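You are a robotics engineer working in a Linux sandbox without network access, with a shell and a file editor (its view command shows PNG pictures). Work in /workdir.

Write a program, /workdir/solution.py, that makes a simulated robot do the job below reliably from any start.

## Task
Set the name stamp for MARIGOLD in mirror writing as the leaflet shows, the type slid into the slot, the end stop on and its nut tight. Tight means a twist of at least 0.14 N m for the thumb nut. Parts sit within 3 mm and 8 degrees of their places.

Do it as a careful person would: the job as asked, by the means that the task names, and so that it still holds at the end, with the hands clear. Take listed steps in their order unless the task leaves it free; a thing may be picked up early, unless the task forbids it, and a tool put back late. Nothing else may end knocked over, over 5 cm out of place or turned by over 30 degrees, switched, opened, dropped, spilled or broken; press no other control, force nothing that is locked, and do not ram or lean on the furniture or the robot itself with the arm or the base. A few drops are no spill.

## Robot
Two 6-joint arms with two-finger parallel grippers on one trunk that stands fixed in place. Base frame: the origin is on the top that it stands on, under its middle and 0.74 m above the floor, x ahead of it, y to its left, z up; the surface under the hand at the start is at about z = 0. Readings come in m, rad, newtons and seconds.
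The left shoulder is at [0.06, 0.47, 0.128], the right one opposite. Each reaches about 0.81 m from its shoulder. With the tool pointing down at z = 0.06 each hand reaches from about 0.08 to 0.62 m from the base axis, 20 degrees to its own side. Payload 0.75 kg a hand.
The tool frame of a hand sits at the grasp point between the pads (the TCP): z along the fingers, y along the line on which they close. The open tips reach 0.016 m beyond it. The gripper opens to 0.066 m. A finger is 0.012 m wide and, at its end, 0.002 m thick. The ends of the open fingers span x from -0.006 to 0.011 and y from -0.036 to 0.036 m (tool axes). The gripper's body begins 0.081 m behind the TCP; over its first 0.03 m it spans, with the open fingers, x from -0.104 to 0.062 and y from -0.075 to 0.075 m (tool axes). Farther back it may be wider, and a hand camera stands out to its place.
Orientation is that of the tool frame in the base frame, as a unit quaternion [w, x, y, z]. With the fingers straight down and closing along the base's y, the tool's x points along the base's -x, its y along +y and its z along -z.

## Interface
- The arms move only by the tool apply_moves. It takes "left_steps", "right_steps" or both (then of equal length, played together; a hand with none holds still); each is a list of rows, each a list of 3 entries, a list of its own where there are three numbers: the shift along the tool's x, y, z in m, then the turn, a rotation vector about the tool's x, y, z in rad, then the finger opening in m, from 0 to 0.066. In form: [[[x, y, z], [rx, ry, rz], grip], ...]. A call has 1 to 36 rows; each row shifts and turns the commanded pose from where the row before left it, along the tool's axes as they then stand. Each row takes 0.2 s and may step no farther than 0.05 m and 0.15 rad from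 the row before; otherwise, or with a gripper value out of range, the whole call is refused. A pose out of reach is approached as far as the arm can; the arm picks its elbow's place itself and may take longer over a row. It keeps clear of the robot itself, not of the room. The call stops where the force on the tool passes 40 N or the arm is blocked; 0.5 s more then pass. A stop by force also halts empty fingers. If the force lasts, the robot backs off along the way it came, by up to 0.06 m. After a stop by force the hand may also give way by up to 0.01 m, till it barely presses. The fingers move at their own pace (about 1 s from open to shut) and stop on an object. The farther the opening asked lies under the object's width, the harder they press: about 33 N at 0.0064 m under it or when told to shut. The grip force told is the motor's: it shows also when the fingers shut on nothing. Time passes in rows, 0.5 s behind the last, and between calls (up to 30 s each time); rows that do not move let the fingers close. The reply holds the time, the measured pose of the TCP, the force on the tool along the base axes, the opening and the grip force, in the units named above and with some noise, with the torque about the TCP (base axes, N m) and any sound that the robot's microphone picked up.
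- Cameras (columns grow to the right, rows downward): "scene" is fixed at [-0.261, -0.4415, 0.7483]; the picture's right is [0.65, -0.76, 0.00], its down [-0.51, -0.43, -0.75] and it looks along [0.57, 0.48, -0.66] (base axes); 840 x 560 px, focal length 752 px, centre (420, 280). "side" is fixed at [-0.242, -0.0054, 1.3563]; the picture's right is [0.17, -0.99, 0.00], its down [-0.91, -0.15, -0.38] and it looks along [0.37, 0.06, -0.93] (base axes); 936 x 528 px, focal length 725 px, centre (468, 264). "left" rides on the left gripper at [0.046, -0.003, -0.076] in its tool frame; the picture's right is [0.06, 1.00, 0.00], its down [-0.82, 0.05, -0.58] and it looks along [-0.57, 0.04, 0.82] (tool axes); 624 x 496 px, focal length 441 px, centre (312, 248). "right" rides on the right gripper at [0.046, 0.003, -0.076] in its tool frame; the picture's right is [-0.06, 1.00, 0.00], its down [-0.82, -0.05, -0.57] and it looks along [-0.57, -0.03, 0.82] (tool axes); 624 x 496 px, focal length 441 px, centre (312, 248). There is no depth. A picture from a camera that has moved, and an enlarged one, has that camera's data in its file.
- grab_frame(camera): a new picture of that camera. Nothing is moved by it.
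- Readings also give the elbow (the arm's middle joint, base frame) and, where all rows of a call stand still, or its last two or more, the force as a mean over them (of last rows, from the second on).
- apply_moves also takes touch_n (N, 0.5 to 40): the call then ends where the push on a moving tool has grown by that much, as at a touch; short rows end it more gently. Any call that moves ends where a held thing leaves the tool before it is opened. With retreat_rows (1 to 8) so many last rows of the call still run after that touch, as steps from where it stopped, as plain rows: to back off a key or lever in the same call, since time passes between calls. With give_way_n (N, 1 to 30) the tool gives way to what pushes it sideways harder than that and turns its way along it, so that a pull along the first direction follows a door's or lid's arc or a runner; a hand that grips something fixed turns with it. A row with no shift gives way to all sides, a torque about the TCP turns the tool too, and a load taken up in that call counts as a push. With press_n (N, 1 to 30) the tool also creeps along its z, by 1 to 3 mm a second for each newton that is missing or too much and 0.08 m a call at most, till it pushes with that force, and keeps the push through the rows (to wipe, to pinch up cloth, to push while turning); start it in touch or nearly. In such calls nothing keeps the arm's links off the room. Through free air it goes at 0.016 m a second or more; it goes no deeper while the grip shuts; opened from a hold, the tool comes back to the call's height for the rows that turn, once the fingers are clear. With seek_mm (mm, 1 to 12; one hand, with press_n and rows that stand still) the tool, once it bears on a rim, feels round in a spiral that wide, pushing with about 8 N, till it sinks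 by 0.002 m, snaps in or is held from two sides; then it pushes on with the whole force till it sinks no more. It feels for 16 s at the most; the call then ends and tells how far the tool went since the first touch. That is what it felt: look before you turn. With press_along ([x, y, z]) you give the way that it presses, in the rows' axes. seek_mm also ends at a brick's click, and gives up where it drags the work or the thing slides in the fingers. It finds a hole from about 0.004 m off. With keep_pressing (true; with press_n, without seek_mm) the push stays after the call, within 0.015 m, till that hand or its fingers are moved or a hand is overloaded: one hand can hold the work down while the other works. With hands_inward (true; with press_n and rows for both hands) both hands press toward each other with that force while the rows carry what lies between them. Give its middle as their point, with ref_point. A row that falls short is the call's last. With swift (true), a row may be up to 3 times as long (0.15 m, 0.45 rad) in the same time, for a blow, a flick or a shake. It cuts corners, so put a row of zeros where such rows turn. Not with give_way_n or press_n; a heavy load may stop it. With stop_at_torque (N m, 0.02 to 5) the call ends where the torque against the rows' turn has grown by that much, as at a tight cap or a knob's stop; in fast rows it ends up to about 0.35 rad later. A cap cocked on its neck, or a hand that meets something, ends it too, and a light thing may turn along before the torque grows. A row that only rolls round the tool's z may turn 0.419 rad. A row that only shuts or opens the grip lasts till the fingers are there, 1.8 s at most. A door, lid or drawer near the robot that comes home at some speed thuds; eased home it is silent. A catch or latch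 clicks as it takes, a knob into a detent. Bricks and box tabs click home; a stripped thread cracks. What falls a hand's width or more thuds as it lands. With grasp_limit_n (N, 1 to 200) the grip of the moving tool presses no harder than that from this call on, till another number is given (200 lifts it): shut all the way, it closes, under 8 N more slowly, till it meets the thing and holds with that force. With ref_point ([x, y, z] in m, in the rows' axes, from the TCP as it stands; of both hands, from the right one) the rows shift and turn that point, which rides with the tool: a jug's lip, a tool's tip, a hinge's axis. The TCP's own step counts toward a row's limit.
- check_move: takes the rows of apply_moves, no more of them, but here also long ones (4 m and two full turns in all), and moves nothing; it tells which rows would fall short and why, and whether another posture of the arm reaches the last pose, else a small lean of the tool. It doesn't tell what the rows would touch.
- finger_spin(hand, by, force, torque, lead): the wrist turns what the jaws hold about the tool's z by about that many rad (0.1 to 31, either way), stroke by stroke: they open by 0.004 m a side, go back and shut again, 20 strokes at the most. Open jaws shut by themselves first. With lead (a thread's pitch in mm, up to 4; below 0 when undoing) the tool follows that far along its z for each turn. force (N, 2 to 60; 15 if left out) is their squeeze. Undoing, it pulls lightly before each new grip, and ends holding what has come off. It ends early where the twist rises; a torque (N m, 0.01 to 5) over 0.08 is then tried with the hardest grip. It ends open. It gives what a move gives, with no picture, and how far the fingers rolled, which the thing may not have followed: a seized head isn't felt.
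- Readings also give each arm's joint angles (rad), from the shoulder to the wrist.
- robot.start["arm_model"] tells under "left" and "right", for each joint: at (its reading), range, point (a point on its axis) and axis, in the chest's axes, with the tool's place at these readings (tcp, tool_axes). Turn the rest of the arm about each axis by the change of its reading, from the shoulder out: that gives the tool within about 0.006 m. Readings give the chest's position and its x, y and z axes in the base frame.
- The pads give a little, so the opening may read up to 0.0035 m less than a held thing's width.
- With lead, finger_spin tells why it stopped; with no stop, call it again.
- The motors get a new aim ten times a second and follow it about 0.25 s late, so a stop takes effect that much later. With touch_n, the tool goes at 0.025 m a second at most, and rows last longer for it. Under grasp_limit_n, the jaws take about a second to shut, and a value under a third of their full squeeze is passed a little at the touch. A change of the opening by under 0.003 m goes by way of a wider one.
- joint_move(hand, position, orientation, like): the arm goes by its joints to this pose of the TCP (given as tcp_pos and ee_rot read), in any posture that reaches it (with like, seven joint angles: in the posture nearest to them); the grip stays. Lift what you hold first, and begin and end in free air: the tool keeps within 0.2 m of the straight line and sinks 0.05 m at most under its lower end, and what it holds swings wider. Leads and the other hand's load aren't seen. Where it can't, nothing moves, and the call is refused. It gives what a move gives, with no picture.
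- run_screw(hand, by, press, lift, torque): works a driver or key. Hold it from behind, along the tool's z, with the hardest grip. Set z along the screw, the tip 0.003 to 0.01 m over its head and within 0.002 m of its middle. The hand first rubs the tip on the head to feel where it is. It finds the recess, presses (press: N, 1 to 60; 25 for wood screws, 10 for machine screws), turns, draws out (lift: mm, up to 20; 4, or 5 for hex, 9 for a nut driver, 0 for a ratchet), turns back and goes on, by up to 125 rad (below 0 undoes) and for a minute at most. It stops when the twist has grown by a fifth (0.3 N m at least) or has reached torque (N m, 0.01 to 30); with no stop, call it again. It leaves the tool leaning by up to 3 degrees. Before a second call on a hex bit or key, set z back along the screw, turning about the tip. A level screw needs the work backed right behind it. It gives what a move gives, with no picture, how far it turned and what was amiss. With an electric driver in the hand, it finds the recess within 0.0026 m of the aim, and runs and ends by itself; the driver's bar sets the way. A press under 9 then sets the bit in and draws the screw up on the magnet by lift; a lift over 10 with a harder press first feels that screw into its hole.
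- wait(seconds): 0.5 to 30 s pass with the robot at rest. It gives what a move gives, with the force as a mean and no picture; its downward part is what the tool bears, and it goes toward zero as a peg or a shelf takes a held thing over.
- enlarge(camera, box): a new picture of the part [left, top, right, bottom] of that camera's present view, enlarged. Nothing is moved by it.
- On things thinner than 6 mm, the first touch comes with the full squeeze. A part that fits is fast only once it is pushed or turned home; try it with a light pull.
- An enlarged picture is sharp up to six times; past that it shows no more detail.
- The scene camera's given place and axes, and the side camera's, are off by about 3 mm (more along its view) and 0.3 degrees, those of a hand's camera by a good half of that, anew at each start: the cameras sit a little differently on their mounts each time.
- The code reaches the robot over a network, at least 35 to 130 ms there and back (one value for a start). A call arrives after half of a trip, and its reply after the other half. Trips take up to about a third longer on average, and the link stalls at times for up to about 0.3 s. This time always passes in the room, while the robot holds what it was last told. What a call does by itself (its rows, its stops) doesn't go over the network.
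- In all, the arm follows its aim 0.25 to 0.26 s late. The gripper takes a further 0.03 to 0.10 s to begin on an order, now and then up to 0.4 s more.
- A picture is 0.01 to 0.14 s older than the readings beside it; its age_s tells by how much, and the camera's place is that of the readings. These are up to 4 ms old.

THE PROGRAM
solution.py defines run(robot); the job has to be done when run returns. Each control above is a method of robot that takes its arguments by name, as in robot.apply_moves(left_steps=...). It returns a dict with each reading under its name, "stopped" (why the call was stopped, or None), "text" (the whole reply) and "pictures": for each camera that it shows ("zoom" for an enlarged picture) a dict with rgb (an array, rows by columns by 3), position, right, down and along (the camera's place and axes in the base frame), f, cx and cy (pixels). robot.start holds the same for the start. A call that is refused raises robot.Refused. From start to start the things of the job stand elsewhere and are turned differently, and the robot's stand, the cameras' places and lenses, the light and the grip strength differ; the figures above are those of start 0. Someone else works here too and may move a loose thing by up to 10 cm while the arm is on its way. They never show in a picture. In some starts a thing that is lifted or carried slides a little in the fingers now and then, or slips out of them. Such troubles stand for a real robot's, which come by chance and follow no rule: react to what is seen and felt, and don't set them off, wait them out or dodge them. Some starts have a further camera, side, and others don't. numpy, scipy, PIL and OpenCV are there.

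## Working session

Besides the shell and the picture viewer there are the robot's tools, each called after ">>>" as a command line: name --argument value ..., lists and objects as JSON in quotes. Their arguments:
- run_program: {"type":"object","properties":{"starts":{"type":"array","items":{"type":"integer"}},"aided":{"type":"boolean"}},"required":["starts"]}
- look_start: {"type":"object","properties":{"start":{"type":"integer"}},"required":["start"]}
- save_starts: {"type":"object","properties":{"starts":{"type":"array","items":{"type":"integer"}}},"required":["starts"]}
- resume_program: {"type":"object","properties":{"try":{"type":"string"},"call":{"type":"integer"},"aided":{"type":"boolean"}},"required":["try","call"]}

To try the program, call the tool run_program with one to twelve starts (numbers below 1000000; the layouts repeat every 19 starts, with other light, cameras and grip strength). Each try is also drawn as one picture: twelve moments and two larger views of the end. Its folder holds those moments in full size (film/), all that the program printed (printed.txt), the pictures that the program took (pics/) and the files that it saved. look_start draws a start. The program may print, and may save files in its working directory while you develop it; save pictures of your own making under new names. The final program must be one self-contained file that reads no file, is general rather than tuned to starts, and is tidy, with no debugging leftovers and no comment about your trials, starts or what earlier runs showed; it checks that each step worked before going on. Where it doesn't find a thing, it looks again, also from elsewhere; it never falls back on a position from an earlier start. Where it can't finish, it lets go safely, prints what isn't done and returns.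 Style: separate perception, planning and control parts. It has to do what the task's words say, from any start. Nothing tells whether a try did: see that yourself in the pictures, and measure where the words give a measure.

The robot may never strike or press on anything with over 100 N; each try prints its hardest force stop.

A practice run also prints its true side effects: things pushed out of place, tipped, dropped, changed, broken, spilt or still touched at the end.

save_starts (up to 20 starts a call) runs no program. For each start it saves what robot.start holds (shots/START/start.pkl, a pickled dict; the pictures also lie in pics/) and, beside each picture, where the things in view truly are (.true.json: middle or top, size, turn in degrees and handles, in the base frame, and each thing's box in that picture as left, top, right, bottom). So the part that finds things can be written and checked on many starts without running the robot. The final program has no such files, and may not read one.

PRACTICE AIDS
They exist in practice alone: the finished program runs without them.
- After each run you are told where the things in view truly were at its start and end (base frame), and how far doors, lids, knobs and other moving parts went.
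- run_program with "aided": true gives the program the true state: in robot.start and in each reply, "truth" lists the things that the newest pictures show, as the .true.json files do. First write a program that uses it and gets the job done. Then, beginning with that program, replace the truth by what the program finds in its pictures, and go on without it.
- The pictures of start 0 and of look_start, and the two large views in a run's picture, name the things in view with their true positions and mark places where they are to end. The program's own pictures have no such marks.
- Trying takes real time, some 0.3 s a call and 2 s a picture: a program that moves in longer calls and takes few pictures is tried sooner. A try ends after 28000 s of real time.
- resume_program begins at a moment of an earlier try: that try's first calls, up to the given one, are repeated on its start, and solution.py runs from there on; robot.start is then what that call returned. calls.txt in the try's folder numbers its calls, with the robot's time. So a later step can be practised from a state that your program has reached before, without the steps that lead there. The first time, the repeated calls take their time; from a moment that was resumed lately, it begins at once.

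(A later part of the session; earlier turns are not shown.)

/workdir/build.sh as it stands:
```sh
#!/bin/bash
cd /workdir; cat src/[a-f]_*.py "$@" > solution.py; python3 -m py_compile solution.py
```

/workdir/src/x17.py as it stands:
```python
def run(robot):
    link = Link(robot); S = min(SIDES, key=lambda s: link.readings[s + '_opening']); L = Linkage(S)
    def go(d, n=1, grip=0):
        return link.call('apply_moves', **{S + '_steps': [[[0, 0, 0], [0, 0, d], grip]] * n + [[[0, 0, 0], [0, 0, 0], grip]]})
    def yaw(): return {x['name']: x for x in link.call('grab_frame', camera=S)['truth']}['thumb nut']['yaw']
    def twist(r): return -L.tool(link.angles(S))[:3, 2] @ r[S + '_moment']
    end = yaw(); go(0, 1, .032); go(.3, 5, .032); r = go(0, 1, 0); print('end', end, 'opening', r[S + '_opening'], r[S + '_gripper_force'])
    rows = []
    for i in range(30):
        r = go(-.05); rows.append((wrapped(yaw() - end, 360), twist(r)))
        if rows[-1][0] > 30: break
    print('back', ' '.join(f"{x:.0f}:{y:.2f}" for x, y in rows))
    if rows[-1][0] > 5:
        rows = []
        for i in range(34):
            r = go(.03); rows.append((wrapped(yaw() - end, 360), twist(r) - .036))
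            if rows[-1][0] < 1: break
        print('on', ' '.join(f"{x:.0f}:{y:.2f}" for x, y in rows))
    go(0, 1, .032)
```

>>> run_program --starts '[154,155,156,157,158,159,160,161,162,163]' --aided false

```text
start 154: the program ran to its end; ended at 902 s after 612 calls; force stops 1, the hardest at 40 N; side effects: none; picture: runs/040_start154/film.png
truly, at the start (base frame, m): blank spacer middle [0.245, 0.164, 0.011], turned -144.0 degrees; letter d type middle [0.179, -0.06, 0.013], turned -69.0 degrees; letter l type middle [0.366, 0.258, 0.013], turned 115.0 degrees; letter o type middle [0.278, -0.206, 0.013], turned 57.0 degrees; letter g type middle [0.222, 0.095, 0.013], turned 98.0 degrees; letter i type middle [0.32, -0.141, 0.013], turned -3.0 degrees; letter r type middle [0.294, 0.328, 0.013], turned -101.0 degrees; letter a type middle [0.166, -0.218, 0.013], turned 105.0 degrees; letter m type middle [0.125, 0.24, 0.013], turned -2.0 degrees; blank spacer middle [0.23, -0.096, 0.011], turned -87.0 degrees; end stop middle [0.198, 0.213, 0.01], turned -81.0 degrees; thumb nut middle [0.228, 0.027, 0.007], turned 102.0 degrees; letter e type middle [0.39, 0.33, 0.013], turned -87.0 degrees; type holder middle [0.335, 0.07, 0.021], turned -90.0 degrees; leaflet middle [0.553, 0.393, 0.133], turned -83.0 degrees; letter n type middle [0.39, -0.19, 0.013], turned -94.0 degrees
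truly, at the end (base frame, m): blank spacer middle [0.335, 0.174, 0.031], turned -90.0 degrees; letter d type middle [0.335, 0.159, 0.033], turned -90.0 degrees; letter l type middle [0.335, 0.144, 0.033], turned -90.0 degrees; letter o type middle [0.335, 0.127, 0.033], turned -90.0 degrees; letter g type middle [0.335, 0.109, 0.033], turned -90.0 degrees; letter i type middle [0.335, 0.095, 0.033], turned 90.0 degrees; letter r type middle [0.335, 0.081, 0.033], turned -90.0 degrees; letter a type middle [0.335, 0.064, 0.033], turned -90.0 degrees; letter m type middle [0.335, 0.044, 0.033], turned -89.0 degrees; blank spacer middle [0.335, 0.027, 0.031], turned 90.0 degrees; end stop middle [0.335, -0.014, 0.029], turned -91.0 degrees; thumb nut middle [0.335, -0.033, 0.032], turned -170.0 degrees; letter e type middle [0.39, 0.33, 0.013], turned -87.0 degrees; buckle middle [0.225, -0.398, 0.016], turned -90.0 degrees; lead ring middle [0.225, -0.462, 0.016], turned -90.0 degrees; knurled nut middle [0.43, -0.4, 0.005], turned -90.0 degrees
The stamp is set for MARIGOLD, the end stop is on and its nut is tight.

start 155: the program ran to its end; ended at 1074 s after 658 calls; force stops 1, the hardest at 40 N; side effects: none; picture: runs/040_start155/film.png
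truly, at the start (base frame, m): blank spacer middle [0.134, 0.039, 0.011], turned 20.0 degrees; letter d type middle [0.144, -0.228, 0.013], turned 176.0 degrees; letter l type middle [0.232, 0.146, 0.013], turned 150.0 degrees; letter o type middle [0.256, -0.166, 0.013], turned 14.0 degrees; letter g type middle [0.223, -0.048, 0.013], turned -173.0 degrees; letter i type middle [0.081, -0.101, 0.013], turned -11.0 degrees; letter r type middle [0.246, 0.03, 0.013], turned -26.0 degrees; letter a type middle [0.193, -0.114, 0.013], turned 117.0 degrees; letter m type middle [0.131, 0.124, 0.013], turned -131.0 degrees; blank spacer middle [0.393, 0.094, 0.011], turned 49.0 degrees; end stop middle [0.144, 0.306, 0.01], turned -155.0 degrees; thumb nut middle [0.292, 0.258, 0.007], turned -77.0 degrees; type holder middle [0.335, 0.02, 0.021], turned -90.0 degrees; letter e type middle [0.39, 0.28, 0.013], turned -87.0 degrees; letter n type middle [0.39, -0.24, 0.013], turned -94.0 degrees; pattern card middle [0.511, -0.137, 0.076], turned -99.0 degrees
truly, at the end (base frame, m): blank spacer middle [0.335, 0.123, 0.031], turned 90.0 degrees; letter d type middle [0.335, 0.109, 0.033], turned -90.0 degrees; letter l type middle [0.335, 0.093, 0.033], turned -90.0 degrees; letter o type middle [0.335, 0.077, 0.033], turned -90.0 degrees; letter g type middle [0.335, 0.059, 0.033], turned -90.0 degrees; letter i type middle [0.335, 0.044, 0.033], turned -90.0 degrees; letter r type middle [0.335, 0.031, 0.033], turned -90.0 degrees; letter a type middle [0.335, 0.014, 0.033], turned -90.0 degrees; letter m type middle [0.335, -0.006, 0.033], turned -90.0 degrees; blank spacer middle [0.335, -0.022, 0.031], turned -90.0 degrees; end stop middle [0.335, -0.064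, 0.03], turned -91.0 degrees; thumb nut middle [0.335, -0.083, 0.032], turned 125.0 degrees; buckle middle [0.225, -0.448, 0.016], turned -90.0 degrees; letter e type middle [0.39, 0.28, 0.013], turned -87.0 degrees; knurled nut middle [0.43, -0.45, 0.005], turned -90.0 degrees; leaflet middle [0.537, 0.359, 0.133], turned -94.0 degrees
The stamp is set for MARIGOLD, the end stop is on and its nut is tight.

start 156: the program ran to its end; ended at 1083 s after 678 calls; force stops 0; side effects: none; picture: runs/040_start156/film.png
truly, at the start (base frame, m): blank spacer middle [0.237, 0.208, 0.011], turned -170.0 degrees; letter d type middle [0.192, -0.076, 0.013], turned 137.0 degrees; letter l type middle [0.039, 0.287, 0.013], turned 142.0 degrees; letter o type middle [0.418, 0.003, 0.013], turned 46.0 degrees; letter g type middle [0.208, 0.101, 0.013], turned -163.0 degrees; letter i type middle [0.088, 0.114, 0.013], turned -86.0 degrees; letter r type middle [0.294, 0.313, 0.013], turned 121.0 degrees; letter a type middle [0.268, -0.132, 0.013], turned -93.0 degrees; letter m type middle [0.195, 0.175, 0.013], turned 96.0 degrees; blank spacer middle [0.259, 0.103, 0.011], turned 132.0 degrees; end stop middle [0.061, -0.157, 0.01], turned -166.0 degrees; thumb nut middle [0.444, -0.084, 0.007], turned -8.0 degrees; knurled nut middle [0.43, -0.47, 0.005], turned -90.0 degrees; knurled nut middle [0.43, -0.4, 0.005], turned -90.0 degrees; pattern card middle [0.554, -0.5, 0.076], turned -90.0 degrees; collar strap middle [0.345, -0.652, 0.022], turned -90.0 degrees
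truly, at the end (base frame, m): blank spacer middle [0.334, 0.174, 0.031], turned -90.0 degrees; letter d type middle [0.335, 0.159, 0.033], turned -90.0 degrees; letter l type middle [0.334, 0.144, 0.033], turned -90.0 degrees; letter o type middle [0.335, 0.127, 0.033], turned 90.0 degrees; letter g type middle [0.334, 0.109, 0.033], turned -90.0 degrees; letter i type middle [0.334, 0.095, 0.033], turned -90.0 degrees; letter r type middle [0.334, 0.081, 0.033], turned -90.0 degrees; letter a type middle [0.335, 0.064, 0.033], turned -90.0 degrees; letter m type middle [0.334, 0.045, 0.033], turned -90.0 degrees; blank spacer middle [0.334, 0.028, 0.031], turned -90.0 degrees; end stop middle [0.335, -0.013, 0.029], turned -90.0 degrees; thumb nut middle [0.335, -0.033, 0.032], turned -108.0 degrees; buckle middle [0.225, -0.398, 0.016], turned -90.0 degrees; letter e type middle [0.39, 0.33, 0.013], turned -87.0 degrees; lead ring middle [0.225, -0.462, 0.016], turned -90.0 degrees; knurled nut middle [0.43, -0.4, 0.005], turned -90.0 degrees
The stamp is set for MARIGOLD, the end stop is on and its nut is tight.

start 157: the program ran to its end; ended at 813 s after 511 calls; force stops 0; side effects: none; picture: runs/040_start157/film.png
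truly, at the start (base frame, m): blank spacer middle [0.213, 0.167, 0.011], turned -74.0 degrees; letter d type middle [0.231, -0.105, 0.013], turned 171.0 degrees; letter l type middle [0.394, 0.187, 0.013], turned 156.0 degrees; letter o type middle [0.219, 0.122, 0.013], turned 138.0 degrees; letter g type middle [0.27, 0.389, 0.013], turned 34.0 degrees; letter i type middle [0.415, 0.113, 0.013], turned 141.0 degrees; letter r type middle [0.059, 0.25, 0.013], turned -135.0 degrees; letter a type middle [0.157, 0.096, 0.013], turned 143.0 degrees; letter m type middle [0.202, 0.054, 0.013], turned -171.0 degrees; blank spacer middle [0.346, -0.149, 0.011], turned -174.0 degrees; end stop middle [0.141, -0.192, 0.01], turned 0.0 degrees; thumb nut middle [0.216, 0.334, 0.007], turned -42.0 degrees; knurled nut middle [0.43, -0.42, 0.005], turned -90.0 degrees; pattern card middle [0.554, -0.45, 0.076], turned -90.0 degrees; collar strap middle [0.345, -0.602, 0.022], turned -90.0 degrees; knurled nut middle [0.43, -0.35, 0.005], turned -90.0 degrees
truly, at the end (base frame, m): blank spacer middle [0.335, 0.224, 0.031], turned 90.0 degrees; letter d type middle [0.335, 0.21, 0.033], turned -90.0 degrees; letter l type middle [0.335, 0.194, 0.033], turned -90.0 degrees; letter o type middle [0.335, 0.178, 0.033], turned -90.0 degrees; letter g type middle [0.335, 0.16, 0.033], turned -90.0 degrees; letter i type middle [0.335, 0.145, 0.033], turned -90.0 degrees; letter r type middle [0.334, 0.132, 0.033], turned -90.0 degrees; letter a type middle [0.334, 0.115, 0.033], turned -90.0 degrees; letter m type middle [0.334, 0.095, 0.033], turned -90.0 degrees; blank spacer middle [0.335, 0.079, 0.031], turned -90.0 degrees; end stop middle [0.335, 0.037, 0.029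], turned -90.0 degrees; thumb nut middle [0.335, 0.017, 0.032], turned 43.0 degrees; letter e type middle [0.39, 0.38, 0.013], turned -87.0 degrees; lead ring middle [0.225, -0.412, 0.016], turned -90.0 degrees; buckle middle [0.225, -0.348, 0.016], turned -90.0 degrees; cover tab middle [0.253, -0.49, 0.016], turned -90.0 degrees
The stamp is set for MARIGOLD, the end stop is on and its nut is tight.

start 158: the program ran to its end; ended at 857 s after 532 calls; force stops 0; side effects: none; picture: runs/040_start158/film.png
truly, at the start (base frame, m): blank spacer middle [0.405, 0.356, 0.011], turned 45.0 degrees; letter d type middle [0.431, -0.145, 0.013], turned -113.0 degrees; letter l type middle [0.232, 0.201, 0.013], turned 153.0 degrees; letter o type middle [0.251, -0.118, 0.013], turned 88.0 degrees; letter g type middle [0.168, -0.067, 0.013], turned -35.0 degrees; letter i type middle [0.171, 0.051, 0.013], turned 33.0 degrees; letter r type middle [0.263, 0.285, 0.013], turned -74.0 degrees; letter a type middle [0.287, -0.256, 0.013], turned -55.0 degrees; letter m type middle [0.228, 0.039, 0.013], turned 12.0 degrees; blank spacer middle [0.432, -0.076, 0.011], turned 96.0 degrees; end stop middle [0.21, 0.118, 0.01], turned -108.0 degrees; thumb nut middle [0.274, 0.223, 0.007], turned -48.0 degrees; type holder middle [0.335, 0.02, 0.021], turned -90.0 degrees; letter n type middle [0.39, -0.24, 0.013], turned -94.0 degrees; pattern card middle [0.573, -0.151, 0.076], turned -96.0 degrees; letter e type middle [0.39, 0.28, 0.013], turned -87.0 degrees
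truly, at the end (base frame, m): blank spacer middle [0.335, 0.124, 0.031], turned -90.0 degrees; letter d type middle [0.335, 0.11, 0.033], turned -90.0 degrees; letter l type middle [0.335, 0.094, 0.033], turned -90.0 degrees; letter o type middle [0.335, 0.077, 0.033], turned -90.0 degrees; letter g type middle [0.335, 0.059, 0.033], turned -90.0 degrees; letter i type middle [0.335, 0.045, 0.033], turned 90.0 degrees; letter r type middle [0.334, 0.031, 0.033], turned -90.0 degrees; letter a type middle [0.335, 0.014, 0.033], turned -90.0 degrees; letter m type middle [0.335, -0.005, 0.033], turned -90.0 degrees; blank spacer middle [0.335, -0.022, 0.031], turned 90.0 degrees; end stop middle [0.335, -0.063, 0.03], turned -90.0 degrees; thumb nut middle [0.335, -0.083, 0.032], turned 157.0 degrees; buckle middle [0.225, -0.448, 0.016], turned -90.0 degrees; letter e type middle [0.39, 0.28, 0.013], turned -87.0 degrees; knurled nut middle [0.43, -0.45, 0.005], turned -90.0 degrees; letter n type middle [0.39, -0.24, 0.013], turned -94.0 degrees
The stamp is set for MARIGOLD, the end stop is on and its nut is tight.

start 159: the program ran to its end; ended at 804 s after 508 calls; force stops 0; side effects: none; picture: runs/040_start159/film.png
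truly, at the start (base frame, m): blank spacer middle [0.201, 0.205, 0.011], turned -160.0 degrees; letter d type middle [0.381, -0.024, 0.013], turned -140.0 degrees; letter l type middle [0.141, 0.087, 0.013], turned -77.0 degrees; letter o type middle [0.203, -0.075, 0.013], turned 150.0 degrees; letter g type middle [0.376, 0.055, 0.013], turned -154.0 degrees; letter i type middle [0.084, 0.113, 0.013], turned -69.0 degrees; letter r type middle [0.196, 0.039, 0.013], turned 16.0 degrees; letter a type middle [0.239, -0.251, 0.013], turned -58.0 degrees; letter m type middle [0.143, 0.022, 0.013], turned -104.0 degrees; blank spacer middle [0.381, -0.142, 0.011], turned 156.0 degrees; end stop middle [0.151, -0.187, 0.01], turned 16.0 degrees; thumb nut middle [0.369, -0.1, 0.007], turned -68.0 degrees; letter n type middle [0.34, -0.24, 0.013], turned -94.0 degrees; pattern card middle [0.484, -0.13, 0.076], turned -90.0 degrees; type holder middle [0.285, 0.02, 0.021], turned -90.0 degrees; letter e type middle [0.34, 0.28, 0.013], turned -87.0 degrees
truly, at the end (base frame, m): blank spacer middle [0.285, 0.124, 0.031], turned 90.0 degrees; letter d type middle [0.285, 0.109, 0.033], turned -90.0 degrees; letter l type middle [0.285, 0.094, 0.033], turned -90.0 degrees; letter o type middle [0.285, 0.077, 0.033], turned -90.0 degrees; letter g type middle [0.285, 0.059, 0.033], turned -90.0 degrees; letter i type middle [0.285, 0.045, 0.033], turned -90.0 degrees; letter r type middle [0.285, 0.031, 0.033], turned -90.0 degrees; letter a type middle [0.285, 0.014, 0.033], turned -90.0 degrees; letter m type middle [0.285, -0.005, 0.033], turned -90.0 degrees; blank spacer middle [0.285, -0.022, 0.031], turned 90.0 degrees; end stop middle [0.285, -0.063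, 0.029], turned -90.0 degrees; thumb nut middle [0.285, -0.083, 0.032], turned 95.0 degrees; leaflet middle [0.498, 0.304, 0.133], turned -92.0 degrees; letter e type middle [0.34, 0.28, 0.013], turned -87.0 degrees; knurled nut middle [0.38, -0.45, 0.005], turned -90.0 degrees; letter n type middle [0.34, -0.24, 0.013], turned -94.0 degrees
The stamp is set for MARIGOLD, the end stop is on and its nut is tight.

start 160: the program ran to its end; ended at 973 s after 606 calls; force stops 2, the hardest at 40 N; side effects: none; picture: runs/040_start160/film.png
truly, at the start (base frame, m): blank spacer middle [0.291, 0.194, 0.011], turned -150.0 degrees; letter d type middle [0.419, 0.032, 0.013], turned -144.0 degrees; letter l type middle [0.233, 0.095, 0.013], turned 77.0 degrees; letter o type middle [0.237, 0.044, 0.013], turned -166.0 degrees; letter g type middle [0.285, 0.328, 0.013], turned 88.0 degrees; letter i type middle [0.419, -0.087, 0.013], turned -17.0 degrees; letter r type middle [0.106, 0.045, 0.013], turned 147.0 degrees; letter a type middle [0.168, 0.044, 0.013], turned 178.0 degrees; letter m type middle [0.217, 0.326, 0.013], turned 101.0 degrees; blank spacer middle [0.238, -0.153, 0.011], turned 173.0 degrees; end stop middle [0.202, -0.026, 0.01], turned 82.0 degrees; thumb nut middle [0.247, 0.187, 0.007], turned -63.0 degrees; letter e type middle [0.39, 0.28, 0.013], turned -87.0 degrees; type holder middle [0.335, 0.02, 0.021], turned -90.0 degrees; pattern card middle [0.519, -0.149, 0.076], turned -91.0 degrees; letter n type middle [0.39, -0.24, 0.013], turned -94.0 degrees
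truly, at the end (base frame, m): blank spacer middle [0.335, 0.124, 0.031], turned -90.0 degrees; letter d type middle [0.335, 0.11, 0.033], turned -90.0 degrees; letter l type middle [0.335, 0.094, 0.033], turned -90.0 degrees; letter o type middle [0.335, 0.078, 0.033], turned -90.0 degrees; letter g type middle [0.335, 0.06, 0.033], turned -90.0 degrees; letter i type middle [0.335, 0.045, 0.033], turned 90.0 degrees; letter r type middle [0.335, 0.032, 0.033], turned -90.0 degrees; letter a type middle [0.335, 0.015, 0.033], turned -90.0 degrees; letter m type middle [0.335, -0.005, 0.033], turned -90.0 degrees; blank spacer middle [0.335, -0.021, 0.031], turned -90.0 degrees; end stop middle [0.335, -0.062, 0.029], turned -91.0 degrees; thumb nut middle [0.335, -0.083, 0.032], turned 123.0 degrees; buckle middle [0.225, -0.448, 0.016], turned -90.0 degrees; letter e type middle [0.39, 0.28, 0.013], turned -87.0 degrees; letter n type middle [0.39, -0.24, 0.013], turned -94.0 degrees; lead ring middle [0.225, -0.512, 0.016], turned -90.0 degrees
The stamp is set for MARIGOLD, the end stop is on and its nut is tight.

start 161: the program ran to its end; ended at 1025 s after 646 calls; force stops 0; side effects: none; picture: runs/040_start161/film.png
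truly, at the start (base frame, m): blank spacer middle [0.273, 0.021, 0.011], turned 95.0 degrees; letter d type middle [0.213, -0.026, 0.013], turned 82.0 degrees; letter l type middle [0.162, -0.055, 0.013], turned 179.0 degrees; letter o type middle [0.111, -0.03, 0.013], turned 8.0 degrees; letter g type middle [0.171, 0.274, 0.013], turned 111.0 degrees; letter i type middle [0.447, -0.317, 0.013], turned -154.0 degrees; letter r type middle [0.36, 0.381, 0.013], turned -47.0 degrees; letter a type middle [0.334, -0.214, 0.013], turned -161.0 degrees; letter m type middle [0.328, 0.238, 0.013], turned -65.0 degrees; blank spacer middle [0.228, 0.176, 0.011], turned -173.0 degrees; end stop middle [0.404, 0.216, 0.01], turned 57.0 degrees; thumb nut middle [0.44, -0.083, 0.007], turned 107.0 degrees; knurled nut middle [0.43, -0.45, 0.005], turned -90.0 degrees; knurled nut middle [0.43, -0.52, 0.005], turned -90.0 degrees; pattern card middle [0.554, -0.55, 0.076], turned -90.0 degrees; buckle middle [0.225, -0.448, 0.016], turned -90.0 degrees
truly, at the end (base frame, m): blank spacer middle [0.335, -0.021, 0.031], turned -90.0 degrees; letter d type middle [0.335, 0.11, 0.033], turned -90.0 degrees; letter l type middle [0.335, 0.094, 0.033], turned -90.0 degrees; letter o type middle [0.335, 0.078, 0.033], turned -90.0 degrees; letter g type middle [0.335, 0.059, 0.033], turned -90.0 degrees; letter i type middle [0.335, 0.045, 0.033], turned -90.0 degrees; letter r type middle [0.335, 0.032, 0.033], turned -90.0 degrees; letter a type middle [0.335, 0.015, 0.033], turned -90.0 degrees; letter m type middle [0.335, -0.005, 0.033], turned -90.0 degrees; blank spacer middle [0.335, 0.124, 0.031], turned -90.0 degrees; end stop middle [0.335, -0.062, 0.029],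 turned -90.0 degrees; thumb nut middle [0.335, -0.083, 0.032], turned -115.0 degrees; buckle middle [0.225, -0.448, 0.016], turned -90.0 degrees; letter e type middle [0.39, 0.28, 0.013], turned -87.0 degrees; letter n type middle [0.39, -0.24, 0.013], turned -94.0 degrees; lead ring middle [0.225, -0.512, 0.016], turned -90.0 degrees
The stamp is set for MARIGOLD, the end stop is on and its nut is tight.

start 162: the program ran to its end; ended at 850 s after 526 calls; force stops 0; side effects: none; picture: runs/040_start162/film.png
truly, at the start (base frame, m): blank spacer middle [0.195, -0.031, 0.011], turned 48.0 degrees; letter d type middle [0.267, 0.147, 0.013], turned -37.0 degrees; letter l type middle [0.235, 0.298, 0.013], turned 157.0 degrees; letter o type middle [0.168, -0.221, 0.013], turned 127.0 degrees; letter g type middle [0.217, 0.16, 0.013], turned 72.0 degrees; letter i type middle [0.267, -0.125, 0.013], turned -72.0 degrees; letter r type middle [0.314, 0.241, 0.013], turned -166.0 degrees; letter a type middle [0.367, -0.187, 0.013], turned -102.0 degrees; letter m type middle [0.191, 0.285, 0.013], turned -107.0 degrees; blank spacer middle [0.158, -0.08, 0.011], turned 101.0 degrees; end stop middle [0.133, -0.331, 0.01], turned -121.0 degrees; thumb nut middle [0.41, -0.085, 0.007], turned 122.0 degrees; type holder middle [0.335, 0.02, 0.021], turned -90.0 degrees; letter e type middle [0.39, 0.28, 0.013], turned -87.0 degrees; letter n type middle [0.39, -0.24, 0.013], turned -94.0 degrees; pattern card middle [0.552, -0.148, 0.076], turned -86.0 degrees
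truly, at the end (base frame, m): blank spacer middle [0.335, 0.124, 0.031], turned 90.0 degrees; letter d type middle [0.335, 0.11, 0.033], turned -90.0 degrees; letter l type middle [0.335, 0.094, 0.033], turned -90.0 degrees; letter o type middle [0.335, 0.078, 0.033], turned -90.0 degrees; letter g type middle [0.335, 0.06, 0.033], turned -90.0 degrees; letter i type middle [0.335, 0.045, 0.033], turned 90.0 degrees; letter r type middle [0.335, 0.032, 0.033], turned -90.0 degrees; letter a type middle [0.335, 0.015, 0.033], turned -90.0 degrees; letter m type middle [0.335, -0.005, 0.033], turned -90.0 degrees; blank spacer middle [0.335, -0.022, 0.031], turned 90.0 degrees; end stop middle [0.336, -0.063, 0.03], turned -90.0 degrees; thumb nut middle [0.335, -0.083, 0.032], turned -56.0 degrees; buckle middle [0.225, -0.448, 0.016], turned -90.0 degrees; letter e type middle [0.39, 0.28, 0.013], turned -87.0 degrees; knurled nut middle [0.43, -0.45, 0.005], turned -90.0 degrees; leaflet middle [0.543, 0.358, 0.133], turned -82.0 degrees
The stamp is set for MARIGOLD, the end stop is on and its nut is tight.

start 163: the program ran to its end; ended at 823 s after 521 calls; force stops 0; side effects: none; picture: runs/040_start163/film.png
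truly, at the start (base frame, m): blank spacer middle [0.157, 0.174, 0.011], turned 128.0 degrees; letter d type middle [0.154, 0.014, 0.013], turned 92.0 degrees; letter l type middle [0.081, 0.167, 0.013], turned 106.0 degrees; letter o type middle [0.091, -0.036, 0.013], turned -54.0 degrees; letter g type middle [0.154, 0.057, 0.013], turned 73.0 degrees; letter i type middle [0.352, -0.111, 0.013], turned -132.0 degrees; letter r type middle [0.227, 0.318, 0.013], turned -61.0 degrees; letter a type middle [0.21, -0.202, 0.013], turned 93.0 degrees; letter m type middle [0.208, 0.263, 0.013], turned -168.0 degrees; blank spacer middle [0.165, -0.078, 0.011], turned 113.0 degrees; end stop middle [0.369, 0.032, 0.01], turned -69.0 degrees; thumb nut middle [0.213, 0.092, 0.007], turned -160.0 degrees; pattern card middle [0.504, -0.5, 0.076], turned -90.0 degrees; knurled nut middle [0.38, -0.47, 0.005], turned -90.0 degrees; knurled nut middle [0.38, -0.4, 0.005], turned -90.0 degrees; letter e type middle [0.34, 0.33, 0.013], turned -87.0 degrees
truly, at the end (base frame, m): blank spacer middle [0.284, 0.174, 0.031], turned -90.0 degrees; letter d type middle [0.284, 0.16, 0.033], turned -90.0 degrees; letter l type middle [0.284, 0.144, 0.033], turned -90.0 degrees; letter o type middle [0.285, 0.128, 0.033], turned 90.0 degrees; letter g type middle [0.284, 0.11, 0.033], turned -90.0 degrees; letter i type middle [0.285, 0.095, 0.033], turned -90.0 degrees; letter r type middle [0.284, 0.082, 0.033], turned -90.0 degrees; letter a type middle [0.285, 0.065, 0.033], turned -90.0 degrees; letter m type middle [0.284, 0.045, 0.033], turned -90.0 degrees; blank spacer middle [0.284, 0.029, 0.031], turned -90.0 degrees; end stop middle [0.284, -0.012, 0.029],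 turned -90.0 degrees; thumb nut middle [0.285, -0.033, 0.032], turned -80.0 degrees; letter e type middle [0.34, 0.33, 0.013], turned -87.0 degrees; leaflet middle [0.497, 0.41, 0.133], turned -88.0 degrees; knurled nut middle [0.38, -0.4, 0.005], turned -90.0 degrees; knurled nut middle [0.38, -0.47, 0.005], turned -90.0 degrees
The stamp is set for MARIGOLD, the end stop is on and its nut is tight.
```

```bash
cd /workdir; ./build.sh src/x17.py; tail -32 runs/040_start154/calls.txt; for s in 154 155 156 157 158 159 160 161 162 163; do echo -n "$s: "; tail -9 runs/040_start$s/calls.txt | awk '{printf "%s%s ", $1, substr($4,1,1)}'; echo; done
```

```text
581 868.3 s apply_moves
582 869.2 s apply_moves
583 870.2 s apply_moves
584 871.1 s apply_moves
585 872.1 s apply_moves
586 873.0 s apply_moves
587 874.1 s apply_moves
588 875.0 s apply_moves
589 876.0 s apply_moves
590 877.0 s apply_moves
591 877.9 s apply_moves
592 878.9 s apply_moves
593 880.2 s apply_moves
594 880.3 s grab_frame
595 881.7 s apply_moves
596 882.7 s apply_moves
597 883.6 s apply_moves
598 884.6 s apply_moves
599 885.5 s apply_moves
600 886.5 s apply_moves
601 887.4 s apply_moves
602 888.4 s apply_moves
603 889.4 s apply_moves
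604 890.3 s apply_moves
605 891.2 s apply_moves
606 892.2 s apply_moves
607 893.2 s apply_moves
608 893.9 s joint_move
609 894.9 s apply_moves
610 897.1 s apply_moves
611 897.8 s joint_move
612 901.8 s apply_moves
154: 604a 605a 606a 607a 608j 609a 610a 611j 612a 
155: 650a 651a 652a 653a 654j 655a 656a 657j 658a 
156: 670a 671a 672a 673a 674j 675a 676a 677j 678a 
157: 503a 504a 505a 506a 507j 508a 509a 510j 511a 
158: 524a 525a 526a 527a 528j 529a 530a 531j 532a 
159: 500a 501a 502a 503a 504j 505a 506a 507j 508a 
160: 598a 599a 600a 601a 602j 603a 604a 605j 606a 
161: 638a 639a 640a 641a 642j 643a 644a 645j 646a 
162: 518a 519a 520a 521a 522j 523a 524a 525j 526a 
163: 513a 514a 515a 516a 517j 518a 519a 520j 521a 
```

>>> resume_program --try "runs/040_start154" --call 607 --aided true

```text
start 154: the program ran to its end; ended at 964 s after 133 calls; force stops 1, the hardest at 40 N; side effects: none; picture: runs/041_start154/film.png
truly, at the start (base frame, m): blank spacer middle [0.245, 0.164, 0.011], turned -144.0 degrees; letter d type middle [0.179, -0.06, 0.013], turned -69.0 degrees; letter l type middle [0.366, 0.258, 0.013], turned 115.0 degrees; letter o type middle [0.278, -0.206, 0.013], turned 57.0 degrees; letter g type middle [0.222, 0.095, 0.013], turned 98.0 degrees; letter i type middle [0.32, -0.141, 0.013], turned -3.0 degrees; letter r type middle [0.294, 0.328, 0.013], turned -101.0 degrees; letter a type middle [0.166, -0.218, 0.013], turned 105.0 degrees; letter m type middle [0.125, 0.24, 0.013], turned -2.0 degrees; blank spacer middle [0.23, -0.096, 0.011], turned -87.0 degrees; end stop middle [0.198, 0.213, 0.01], turned -81.0 degrees; thumb nut middle [0.228, 0.027, 0.007], turned 102.0 degrees; letter e type middle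 [0.39, 0.33, 0.013], turned -87.0 degrees; type holder middle [0.335, 0.07, 0.021], turned -90.0 degrees; leaflet middle [0.553, 0.393, 0.133], turned -83.0 degrees; letter n type middle [0.39, -0.19, 0.013], turned -94.0 degrees
truly, at the end (base frame, m): blank spacer middle [0.335, 0.174, 0.031], turned -90.0 degrees; letter d type middle [0.335, 0.159, 0.033], turned -90.0 degrees; letter l type middle [0.335, 0.144, 0.033], turned -90.0 degrees; letter o type middle [0.335, 0.127, 0.033], turned -90.0 degrees; letter g type middle [0.335, 0.109, 0.033], turned -90.0 degrees; letter i type middle [0.335, 0.095, 0.033], turned 90.0 degrees; letter r type middle [0.335, 0.081, 0.033], turned -90.0 degrees; letter a type middle [0.335, 0.064, 0.033], turned -90.0 degrees; letter m type middle [0.335, 0.044, 0.033], turned -89.0 degrees; blank spacer middle [0.335, 0.027, 0.031], turned 90.0 degrees; end stop middle [0.335, -0.014, 0.03], turned -91.0 degrees; thumb nut middle [0.335, -0.033, 0.032], turned -169.0 degrees; type holder middle [0.335, 0.07, 0.021], turned -90.0 degrees; letter n type middle [0.39, -0.19, 0.013], turned -94.0 degrees; buckle middle [0.225, -0.398, 0.016], turned -90.0 degrees; pattern card middle [0.583, -0.098, 0.076], turned -80.0 degrees
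end -170.0 opening 0.0189 21.0
back 0:-0.07 0:-0.07 1:-0.19 1:-0.27 1:-0.15 2:-0.15 2:-0.16 2:-0.13 2:-0.08 2:-0.08 2:-0.04 2:-0.06 2:-0.13 3:-0.20 3:-0.24 3:-0.21 4:-0.18 4:-0.20 4:-0.18 4:-0.13 4:-0.10 4:-0.02 4:-0.06 5:-0.13 5:-0.13 6:-0.17 9:-0.16 12:-0.12 15:-0.11 18:-0.09
on 18:0.03 18:0.06 16:0.05 15:0.09 14:0.09 12:0.09 11:0.10 10:0.10 9:0.12 8:0.12 7:0.16 6:0.13 5:0.17 4:0.18 3:0.19 3:0.17 3:0.19 3:0.14 2:0.13 2:0.11 2:0.10 2:0.11 2:0.05 2:0.04 2:0.06 2:0.04 2:-0.03 2:0.05 2:0.07 2:0.11 2:0.15 2:0.18 1:0.19 1:0.19
```

>>> resume_program --try "runs/040_start155" --call 653 --aided true

```text
start 155: the program ran to its end; ended at 1105 s after 73 calls; force stops 1, the hardest at 40 N; side effects: none; picture: runs/042_start155/film.png
truly, at the start (base frame, m): blank spacer middle [0.134, 0.039, 0.011], turned 20.0 degrees; letter d type middle [0.144, -0.228, 0.013], turned 176.0 degrees; letter l type middle [0.232, 0.146, 0.013], turned 150.0 degrees; letter o type middle [0.256, -0.166, 0.013], turned 14.0 degrees; letter g type middle [0.223, -0.048, 0.013], turned -173.0 degrees; letter i type middle [0.081, -0.101, 0.013], turned -11.0 degrees; letter r type middle [0.246, 0.03, 0.013], turned -26.0 degrees; letter a type middle [0.193, -0.114, 0.013], turned 117.0 degrees; letter m type middle [0.131, 0.124, 0.013], turned -131.0 degrees; blank spacer middle [0.393, 0.094, 0.011], turned 49.0 degrees; end stop middle [0.144, 0.306, 0.01], turned -155.0 degrees; thumb nut middle [0.292, 0.258, 0.007], turned -77.0 degrees; type holder middle [0.335, 0.02, 0.021], turned -90.0 degrees; letter e type middle [0.39, 0.28, 0.013], turned -87.0 degrees; letter n type middle [0.39, -0.24, 0.013], turned -94.0 degrees; pattern card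 middle [0.511, -0.137, 0.076], turned -99.0 degrees
truly, at the end (base frame, m): blank spacer middle [0.335, 0.123, 0.031], turned 90.0 degrees; letter d type middle [0.335, 0.109, 0.033], turned -90.0 degrees; letter l type middle [0.335, 0.093, 0.033], turned -90.0 degrees; letter o type middle [0.335, 0.077, 0.033], turned -90.0 degrees; letter g type middle [0.335, 0.059, 0.033], turned -90.0 degrees; letter i type middle [0.335, 0.044, 0.033], turned -90.0 degrees; letter r type middle [0.335, 0.031, 0.033], turned -90.0 degrees; letter a type middle [0.335, 0.014, 0.033], turned -90.0 degrees; letter m type middle [0.335, -0.006, 0.033], turned -90.0 degrees; blank spacer middle [0.335, -0.022, 0.031], turned -90.0 degrees; end stop middle [0.335, -0.064, 0.03], turned -91.0 degrees; thumb nut middle [0.335, -0.083, 0.032], turned 125.0 degrees; type holder middle [0.335, 0.02, 0.021], turned -90.0 degrees; letter n type middle [0.39, -0.24, 0.013], turned -94.0 degrees; pattern card middle [0.511, -0.137, 0.076], turned -99.0 degrees; letter e type middle [0.39, 0.28, 0.013], turned -87.0 degrees
end 125.0 opening 0.0186 30.8
back 0:-0.17 2:-0.22 5:-0.18 8:-0.11 11:-0.10 14:-0.09 17:-0.07 20:-0.01 23:-0.04 26:-0.08 29:-0.03 32:-0.00
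on 31:-0.00 29:0.03 27:0.04 26:0.01 24:0.03 23:0.05 21:0.05 19:0.08 17:0.08 16:0.02 14:0.12 12:0.02 11:0.15 9:0.10 8:0.09 7:0.10 6:0.12 4:0.15 3:0.17 2:0.20 1:0.19 0:0.19
```

>>> resume_program --try "runs/040_start156" --call 673 --aided true

```text
start 156: the program ran to its end; ended at 1112 s after 65 calls; force stops 0; side effects: type nut is still touched; picture: runs/043_start156/film.png
truly, at the start (base frame, m): blank spacer middle [0.237, 0.208, 0.011], turned -170.0 degrees; letter d type middle [0.192, -0.076, 0.013], turned 137.0 degrees; letter l type middle [0.039, 0.287, 0.013], turned 142.0 degrees; letter o type middle [0.418, 0.003, 0.013], turned 46.0 degrees; letter g type middle [0.208, 0.101, 0.013], turned -163.0 degrees; letter i type middle [0.088, 0.114, 0.013], turned -86.0 degrees; letter r type middle [0.294, 0.313, 0.013], turned 121.0 degrees; letter a type middle [0.268, -0.132, 0.013], turned -93.0 degrees; letter m type middle [0.195, 0.175, 0.013], turned 96.0 degrees; blank spacer middle [0.259, 0.103, 0.011], turned 132.0 degrees; end stop middle [0.061, -0.157, 0.01], turned -166.0 degrees; thumb nut middle [0.444, -0.084, 0.007], turned -8.0 degrees; knurled nut middle [0.43, -0.47, 0.005], turned -90.0 degrees; knurled nut middle [0.43, -0.4, 0.005], turned -90.0 degrees; pattern card middle [0.554, -0.5, 0.076], turned -90.0 degrees; collar strap middle [0.345, -0.652, 0.022], turned -90.0 degrees
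truly, at the end (base frame, m): blank spacer middle [0.334, 0.174, 0.031], turned -90.0 degrees; letter d type middle [0.334, 0.159, 0.033], turned -90.0 degrees; letter l type middle [0.334, 0.144, 0.033], turned -90.0 degrees; letter o type middle [0.335, 0.127, 0.033], turned 90.0 degrees; letter g type middle [0.334, 0.109, 0.033], turned -90.0 degrees; letter r type middle [0.334, 0.081, 0.033], turned -90.0 degrees; letter a type middle [0.335, 0.064, 0.033], turned -90.0 degrees; letter m type middle [0.334, 0.045, 0.033], turned -90.0 degrees; blank spacer middle [0.334, 0.028, 0.031], turned -90.0 degrees; end stop middle [0.335, -0.013, 0.03], turned -90.0 degrees; thumb nut middle [0.335, -0.033, 0.032], turned -106.0 degrees; type holder middle [0.335, 0.07, 0.021], turned -90.0 degrees; letter n type middle [0.39, -0.19, 0.013], turned -94.0 degrees; pattern card middle [0.576, -0.099, 0.076], turned -89.0 degrees; letter e type middle [0.39, 0.33, 0.013], turned -87.0 degrees; leaflet middle [0.559, 0.33, 0.133], turned -89.0 degrees
end -108.0 opening 0.0187 24.1
back 0:-0.05 0:-0.10 1:-0.18 1:-0.23 1:-0.22 1:-0.20 2:-0.09 2:0.00 2:-0.04 2:-0.09 2:-0.10 2:-0.09 2:-0.11 2:0.01 2:-0.02 2:-0.01 2:-0.02 2:-0.02 2:-0.02 2:-0.02 2:-0.05 2:-0.03 2:0.00 2:-0.03 2:-0.02 2:-0.03 2:-0.01 2:0.01 2:-0.01 2:-0.02
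```

>>> resume_program --try "runs/040_start157" --call 506 --aided true

```text
start 157: the program ran to its end; ended at 854 s after 89 calls; force stops 0; side effects: none; picture: runs/044_start157/film.png
truly, at the start (base frame, m): blank spacer middle [0.213, 0.167, 0.011], turned -74.0 degrees; letter d type middle [0.231, -0.105, 0.013], turned 171.0 degrees; letter l type middle [0.394, 0.187, 0.013], turned 156.0 degrees; letter o type middle [0.219, 0.122, 0.013], turned 138.0 degrees; letter g type middle [0.27, 0.389, 0.013], turned 34.0 degrees; letter i type middle [0.415, 0.113, 0.013], turned 141.0 degrees; letter r type middle [0.059, 0.25, 0.013], turned -135.0 degrees; letter a type middle [0.157, 0.096, 0.013], turned 143.0 degrees; letter m type middle [0.202, 0.054, 0.013], turned -171.0 degrees; blank spacer middle [0.346, -0.149, 0.011], turned -174.0 degrees; end stop middle [0.141, -0.192, 0.01], turned 0.0 degrees; thumb nut middle [0.216, 0.334, 0.007], turned -42.0 degrees; knurled nut middle [0.43, -0.42, 0.005], turned -90.0 degrees; pattern card middle [0.554, -0.45, 0.076], turned -90.0 degrees; collar strap middle [0.345, -0.602, 0.022], turned -90.0 degrees; knurled nut middle [0.43, -0.35, 0.005], turned -90.0 degrees
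truly, at the end (base frame, m): blank spacer middle [0.335, 0.224, 0.031], turned 90.0 degrees; letter d type middle [0.335, 0.21, 0.033], turned -90.0 degrees; letter l type middle [0.335, 0.194, 0.033], turned -90.0 degrees; letter o type middle [0.335, 0.178, 0.033], turned -90.0 degrees; letter g type middle [0.335, 0.16, 0.033], turned -90.0 degrees; letter i type middle [0.335, 0.145, 0.033], turned -90.0 degrees; letter r type middle [0.335, 0.132, 0.033], turned -90.0 degrees; letter a type middle [0.335, 0.115, 0.033], turned -90.0 degrees; letter m type middle [0.334, 0.095, 0.033], turned -90.0 degrees; blank spacer middle [0.335, 0.079, 0.031], turned -90.0 degrees; end stop middle [0.335, 0.037, 0.03], turned -90.0 degrees; thumb nut middle [0.335, 0.017, 0.032], turned 43.0 degrees; type holder middle [0.335, 0.12, 0.021], turned -90.0 degrees; letter n type middle [0.39, -0.14, 0.013], turned -94.0 degrees; pattern card middle [0.516, -0.028, 0.076], turned -91.0 degrees; lead ring middle [0.225, -0.412, 0.016], turned -90.0 degrees
end 43.0 opening 0.0187 26.6
back 0:-0.12 0:-0.16 0:-0.26 2:-0.24 5:-0.16 9:-0.18 11:-0.11 14:-0.11 17:-0.10 20:-0.15 23:-0.06 26:-0.09 29:-0.08 32:-0.03
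on 31:-0.02 30:0.04 28:0.05 27:0.03 25:0.05 24:0.07 22:0.04 20:0.08 19:0.05 17:0.11 16:0.10 15:0.12 13:0.15 12:0.09 11:0.08 10:0.08 9:0.10 7:0.17 6:0.19 5:0.17 5:0.20 3:0.19 2:0.21 1:0.23 1:0.16 1:0.18 1:0.17 0:0.18
```

>>> resume_program --try "runs/040_start158" --call 527 --aided true

```text
start 158: the program ran to its end; ended at 892 s after 75 calls; force stops 0; side effects: none; picture: runs/045_start158/film.png
truly, at the start (base frame, m): blank spacer middle [0.405, 0.356, 0.011], turned 45.0 degrees; letter d type middle [0.431, -0.145, 0.013], turned -113.0 degrees; letter l type middle [0.232, 0.201, 0.013], turned 153.0 degrees; letter o type middle [0.251, -0.118, 0.013], turned 88.0 degrees; letter g type middle [0.168, -0.067, 0.013], turned -35.0 degrees; letter i type middle [0.171, 0.051, 0.013], turned 33.0 degrees; letter r type middle [0.263, 0.285, 0.013], turned -74.0 degrees; letter a type middle [0.287, -0.256, 0.013], turned -55.0 degrees; letter m type middle [0.228, 0.039, 0.013], turned 12.0 degrees; blank spacer middle [0.432, -0.076, 0.011], turned 96.0 degrees; end stop middle [0.21, 0.118, 0.01], turned -108.0 degrees; thumb nut middle [0.274, 0.223, 0.007], turned -48.0 degrees; type holder middle [0.335, 0.02, 0.021], turned -90.0 degrees; letter n type middle [0.39, -0.24, 0.013], turned -94.0 degrees; pattern card middle [0.573, -0.151, 0.076], turned -96.0 degrees; letter e type middle [0.39, 0.28, 0.013], turned -87.0 degrees
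truly, at the end (base frame, m): blank spacer middle [0.335, 0.124, 0.031], turned -90.0 degrees; letter l type middle [0.335, 0.094, 0.033], turned -90.0 degrees; letter o type middle [0.335, 0.077, 0.033], turned -90.0 degrees; letter g type middle [0.335, 0.059, 0.033], turned -90.0 degrees; letter i type middle [0.335, 0.045, 0.033], turned 90.0 degrees; letter r type middle [0.334, 0.032, 0.033], turned -90.0 degrees; letter a type middle [0.335, 0.015, 0.033], turned -90.0 degrees; letter m type middle [0.335, -0.005, 0.033], turned -90.0 degrees; blank spacer middle [0.335, -0.021, 0.031], turned 90.0 degrees; end stop middle [0.335, -0.063, 0.03], turned -90.0 degrees; thumb nut middle [0.335, -0.083, 0.032], turned 157.0 degrees; type holder middle [0.335, 0.02, 0.021], turned -90.0 degrees; letter n type middle [0.39, -0.24, 0.013], turned -94.0 degrees; pattern card middle [0.573, -0.151, 0.076], turned -96.0 degrees; letter e type middle [0.39, 0.28, 0.013], turned -87.0 degrees; leaflet middle [0.558, 0.281, 0.133], turned -94.0 degrees
end 157.0 opening 0.0186 32.9
back 0:-0.14 2:-0.26 5:-0.15 9:-0.12 12:-0.11 14:-0.06 17:-0.06 20:-0.09 23:-0.03 27:-0.03 30:-0.02 32:-0.01
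on 32:0.01 30:0.04 28:0.00 26:0.03 25:0.04 23:0.06 22:0.03 20:0.07 18:0.03 17:0.09 15:0.04 14:0.09 12:0.11 11:0.11 9:0.16 8:0.16 7:0.10 5:0.18 4:0.18 3:0.20 2:0.21 1:0.20 0:0.23
```

>>> resume_program --try "runs/040_start159" --call 503 --aided true

```text
start 159: the program ran to its end; ended at 838 s after 83 calls; force stops 0; side effects: none; picture: runs/046_start159/film.png
truly, at the start (base frame, m): blank spacer middle [0.201, 0.205, 0.011], turned -160.0 degrees; letter d type middle [0.381, -0.024, 0.013], turned -140.0 degrees; letter l type middle [0.141, 0.087, 0.013], turned -77.0 degrees; letter o type middle [0.203, -0.075, 0.013], turned 150.0 degrees; letter g type middle [0.376, 0.055, 0.013], turned -154.0 degrees; letter i type middle [0.084, 0.113, 0.013], turned -69.0 degrees; letter r type middle [0.196, 0.039, 0.013], turned 16.0 degrees; letter a type middle [0.239, -0.251, 0.013], turned -58.0 degrees; letter m type middle [0.143, 0.022, 0.013], turned -104.0 degrees; blank spacer middle [0.381, -0.142, 0.011], turned 156.0 degrees; end stop middle [0.151, -0.187, 0.01], turned 16.0 degrees; thumb nut middle [0.369, -0.1, 0.007], turned -68.0 degrees; letter n type middle [0.34, -0.24, 0.013], turned -94.0 degrees; pattern card middle [0.484, -0.13, 0.076], turned -90.0 degrees; type holder middle [0.285, 0.02, 0.021], turned -90.0 degrees; letter e type middle [0.34, 0.28, 0.013], turned -87.0 degrees
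truly, at the end (base frame, m): blank spacer middle [0.285, 0.124, 0.031], turned 90.0 degrees; letter d type middle [0.285, 0.109, 0.033], turned -90.0 degrees; letter l type middle [0.286, 0.094, 0.033], turned -90.0 degrees; letter o type middle [0.285, 0.077, 0.033], turned -90.0 degrees; letter g type middle [0.285, 0.059, 0.033], turned -90.0 degrees; letter i type middle [0.285, 0.045, 0.033], turned -90.0 degrees; letter r type middle [0.285, 0.031, 0.033], turned -90.0 degrees; letter a type middle [0.285, 0.014, 0.033], turned -90.0 degrees; letter m type middle [0.285, -0.005, 0.033], turned -90.0 degrees; blank spacer middle [0.285, -0.022, 0.031], turned 90.0 degrees; end stop middle [0.285, -0.063, 0.029], turned -91.0 degrees; thumb nut middle [0.285, -0.083, 0.032], turned 95.0 degrees; type holder middle [0.285, 0.02, 0.021], turned -90.0 degrees; letter n type middle [0.34, -0.24, 0.013], turned -94.0 degrees; pattern card middle [0.484, -0.13, 0.076], turned -90.0 degrees; leaflet middle [0.498, 0.304, 0.133], turned -92.0 degrees
end 95.0 opening 0.0186 27.2
back 1:-0.18 1:-0.25 3:-0.25 6:-0.17 9:-0.10 12:-0.10 15:-0.16 17:-0.13 21:-0.12 24:-0.06 27:-0.08 30:-0.10 32:-0.05
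on 32:0.02 30:-0.00 29:0.01 27:0.07 25:0.01 24:0.02 22:0.04 21:0.09 19:0.06 18:0.08 16:0.10 15:0.08 13:0.09 12:0.10 11:0.08 10:0.12 9:0.12 8:0.20 7:0.14 5:0.15 4:0.16 3:0.20 2:0.21 1:0.25 1:0.20 0:0.27
```

>>> resume_program --try "runs/040_start160" --call 601 --aided true

```text
start 160: the program ran to its end; ended at 1016 s after 103 calls; force stops 2, the hardest at 40 N; side effects: none; picture: runs/047_start160/film.png
truly, at the start (base frame, m): blank spacer middle [0.291, 0.194, 0.011], turned -150.0 degrees; letter d type middle [0.419, 0.032, 0.013], turned -144.0 degrees; letter l type middle [0.233, 0.095, 0.013], turned 77.0 degrees; letter o type middle [0.237, 0.044, 0.013], turned -166.0 degrees; letter g type middle [0.285, 0.328, 0.013], turned 88.0 degrees; letter i type middle [0.419, -0.087, 0.013], turned -17.0 degrees; letter r type middle [0.106, 0.045, 0.013], turned 147.0 degrees; letter a type middle [0.168, 0.044, 0.013], turned 178.0 degrees; letter m type middle [0.217, 0.326, 0.013], turned 101.0 degrees; blank spacer middle [0.238, -0.153, 0.011], turned 173.0 degrees; end stop middle [0.202, -0.026, 0.01], turned 82.0 degrees; thumb nut middle [0.247, 0.187, 0.007], turned -63.0 degrees; letter e type middle [0.39, 0.28, 0.013], turned -87.0 degrees; type holder middle [0.335, 0.02, 0.021], turned -90.0 degrees; pattern card middle [0.519, -0.149, 0.076], turned -91.0 degrees; letter n type middle [0.39, -0.24, 0.013], turned -94.0 degrees
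truly, at the end (base frame, m): blank spacer middle [0.335, 0.124, 0.031], turned -90.0 degrees; letter d type middle [0.335, 0.11, 0.033], turned -90.0 degrees; letter l type middle [0.335, 0.094, 0.033], turned -90.0 degrees; letter o type middle [0.335, 0.078, 0.033], turned -90.0 degrees; letter g type middle [0.335, 0.06, 0.033], turned -90.0 degrees; letter i type middle [0.336, 0.045, 0.033], turned 90.0 degrees; letter r type middle [0.336, 0.032, 0.033], turned -90.0 degrees; letter a type middle [0.336, 0.015, 0.033], turned -90.0 degrees; letter m type middle [0.335, -0.005, 0.033], turned -90.0 degrees; blank spacer middle [0.335, -0.021, 0.031], turned -90.0 degrees; end stop middle [0.335, -0.062, 0.029], turned -91.0 degrees; thumb nut middle [0.335, -0.083, 0.032], turned 124.0 degrees; type holder middle [0.335, 0.02, 0.021], turned -90.0 degrees; letter n type middle [0.39, -0.24, 0.013], turned -94.0 degrees; pattern card middle [0.519, -0.149, 0.076], turned -91.0 degrees; letter e type middle [0.39, 0.28, 0.013], turned -87.0 degrees
end 123.0 opening 0.0187 32.8
back 0:-0.16 0:-0.17 1:-0.19 1:-0.29 2:-0.33 5:-0.31 7:-0.26 11:-0.21 14:-0.14 17:-0.14 20:-0.10 23:-0.12 26:-0.06 29:-0.05 32:-0.03
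on 31:0.03 30:0.02 28:0.03 26:0.05 25:0.09 23:0.10 22:0.05 20:0.07 19:0.10 17:0.08 16:0.10 14:0.13 13:0.09 12:0.13 10:0.17 10:0.15 9:0.17 7:0.19 7:0.20 6:0.21 5:0.31 4:0.25 4:0.34 3:0.27 3:0.34 2:0.25 2:0.23 2:0.30 2:0.20 1:0.12 1:0.11 1:0.12 1:0.18 1:0.21
```

>>> resume_program --try "runs/040_start161" --call 641 --aided true

```text
start 161: the program ran to its end; ended at 1049 s after 65 calls; force stops 0; side effects: none; picture: runs/048_start161/film.png
truly, at the start (base frame, m): blank spacer middle [0.273, 0.021, 0.011], turned 95.0 degrees; letter d type middle [0.213, -0.026, 0.013], turned 82.0 degrees; letter l type middle [0.162, -0.055, 0.013], turned 179.0 degrees; letter o type middle [0.111, -0.03, 0.013], turned 8.0 degrees; letter g type middle [0.171, 0.274, 0.013], turned 111.0 degrees; letter i type middle [0.447, -0.317, 0.013], turned -154.0 degrees; letter r type middle [0.36, 0.381, 0.013], turned -47.0 degrees; letter a type middle [0.334, -0.214, 0.013], turned -161.0 degrees; letter m type middle [0.328, 0.238, 0.013], turned -65.0 degrees; blank spacer middle [0.228, 0.176, 0.011], turned -173.0 degrees; end stop middle [0.404, 0.216, 0.01], turned 57.0 degrees; thumb nut middle [0.44, -0.083, 0.007], turned 107.0 degrees; knurled nut middle [0.43, -0.45, 0.005], turned -90.0 degrees; knurled nut middle [0.43, -0.52, 0.005], turned -90.0 degrees; pattern card middle [0.554, -0.55, 0.076], turned -90.0 degrees; buckle middle [0.225, -0.448, 0.016], turned -90.0 degrees
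truly, at the end (base frame, m): blank spacer middle [0.335, -0.022, 0.031], turned -90.0 degrees; letter d type middle [0.335, 0.109, 0.033], turned -90.0 degrees; letter l type middle [0.335, 0.094, 0.033], turned -90.0 degrees; letter o type middle [0.335, 0.077, 0.033], turned -90.0 degrees; letter g type middle [0.335, 0.059, 0.033], turned -90.0 degrees; letter i type middle [0.335, 0.045, 0.033], turned -90.0 degrees; letter r type middle [0.334, 0.031, 0.033], turned -90.0 degrees; letter a type middle [0.335, 0.014, 0.033], turned -90.0 degrees; letter m type middle [0.334, -0.005, 0.033], turned -90.0 degrees; blank spacer middle [0.335, 0.124, 0.031], turned -90.0 degrees; end stop middle [0.334, -0.063, 0.03], turned -90.0 degrees; thumb nut middle [0.335, -0.083, 0.032], turned -112.0 degrees; type holder middle [0.335, 0.02, 0.021], turned -90.0 degrees; letter n type middle [0.39, -0.24, 0.013], turned -94.0 degrees; pattern card middle [0.568, -0.136, 0.076], turned -80.0 degrees; letter e type middle [0.39, 0.28, 0.013], turned -87.0 degrees
end -115.0 opening 0.0187 30.2
back 0:-0.10 0:-0.04 1:-0.08 1:-0.19 1:-0.23 1:-0.30 2:-0.28 2:-0.21 2:-0.23 2:-0.02 2:-0.06 2:-0.03 2:-0.17 2:-0.20 3:-0.21 3:0.08 3:-0.01 3:-0.05 3:-0.06 3:-0.13 3:-0.03 3:-0.03 3:-0.04 3:-0.02 3:-0.02 3:-0.04 3:-0.04 3:-0.03 3:-0.00 3:-0.04
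```

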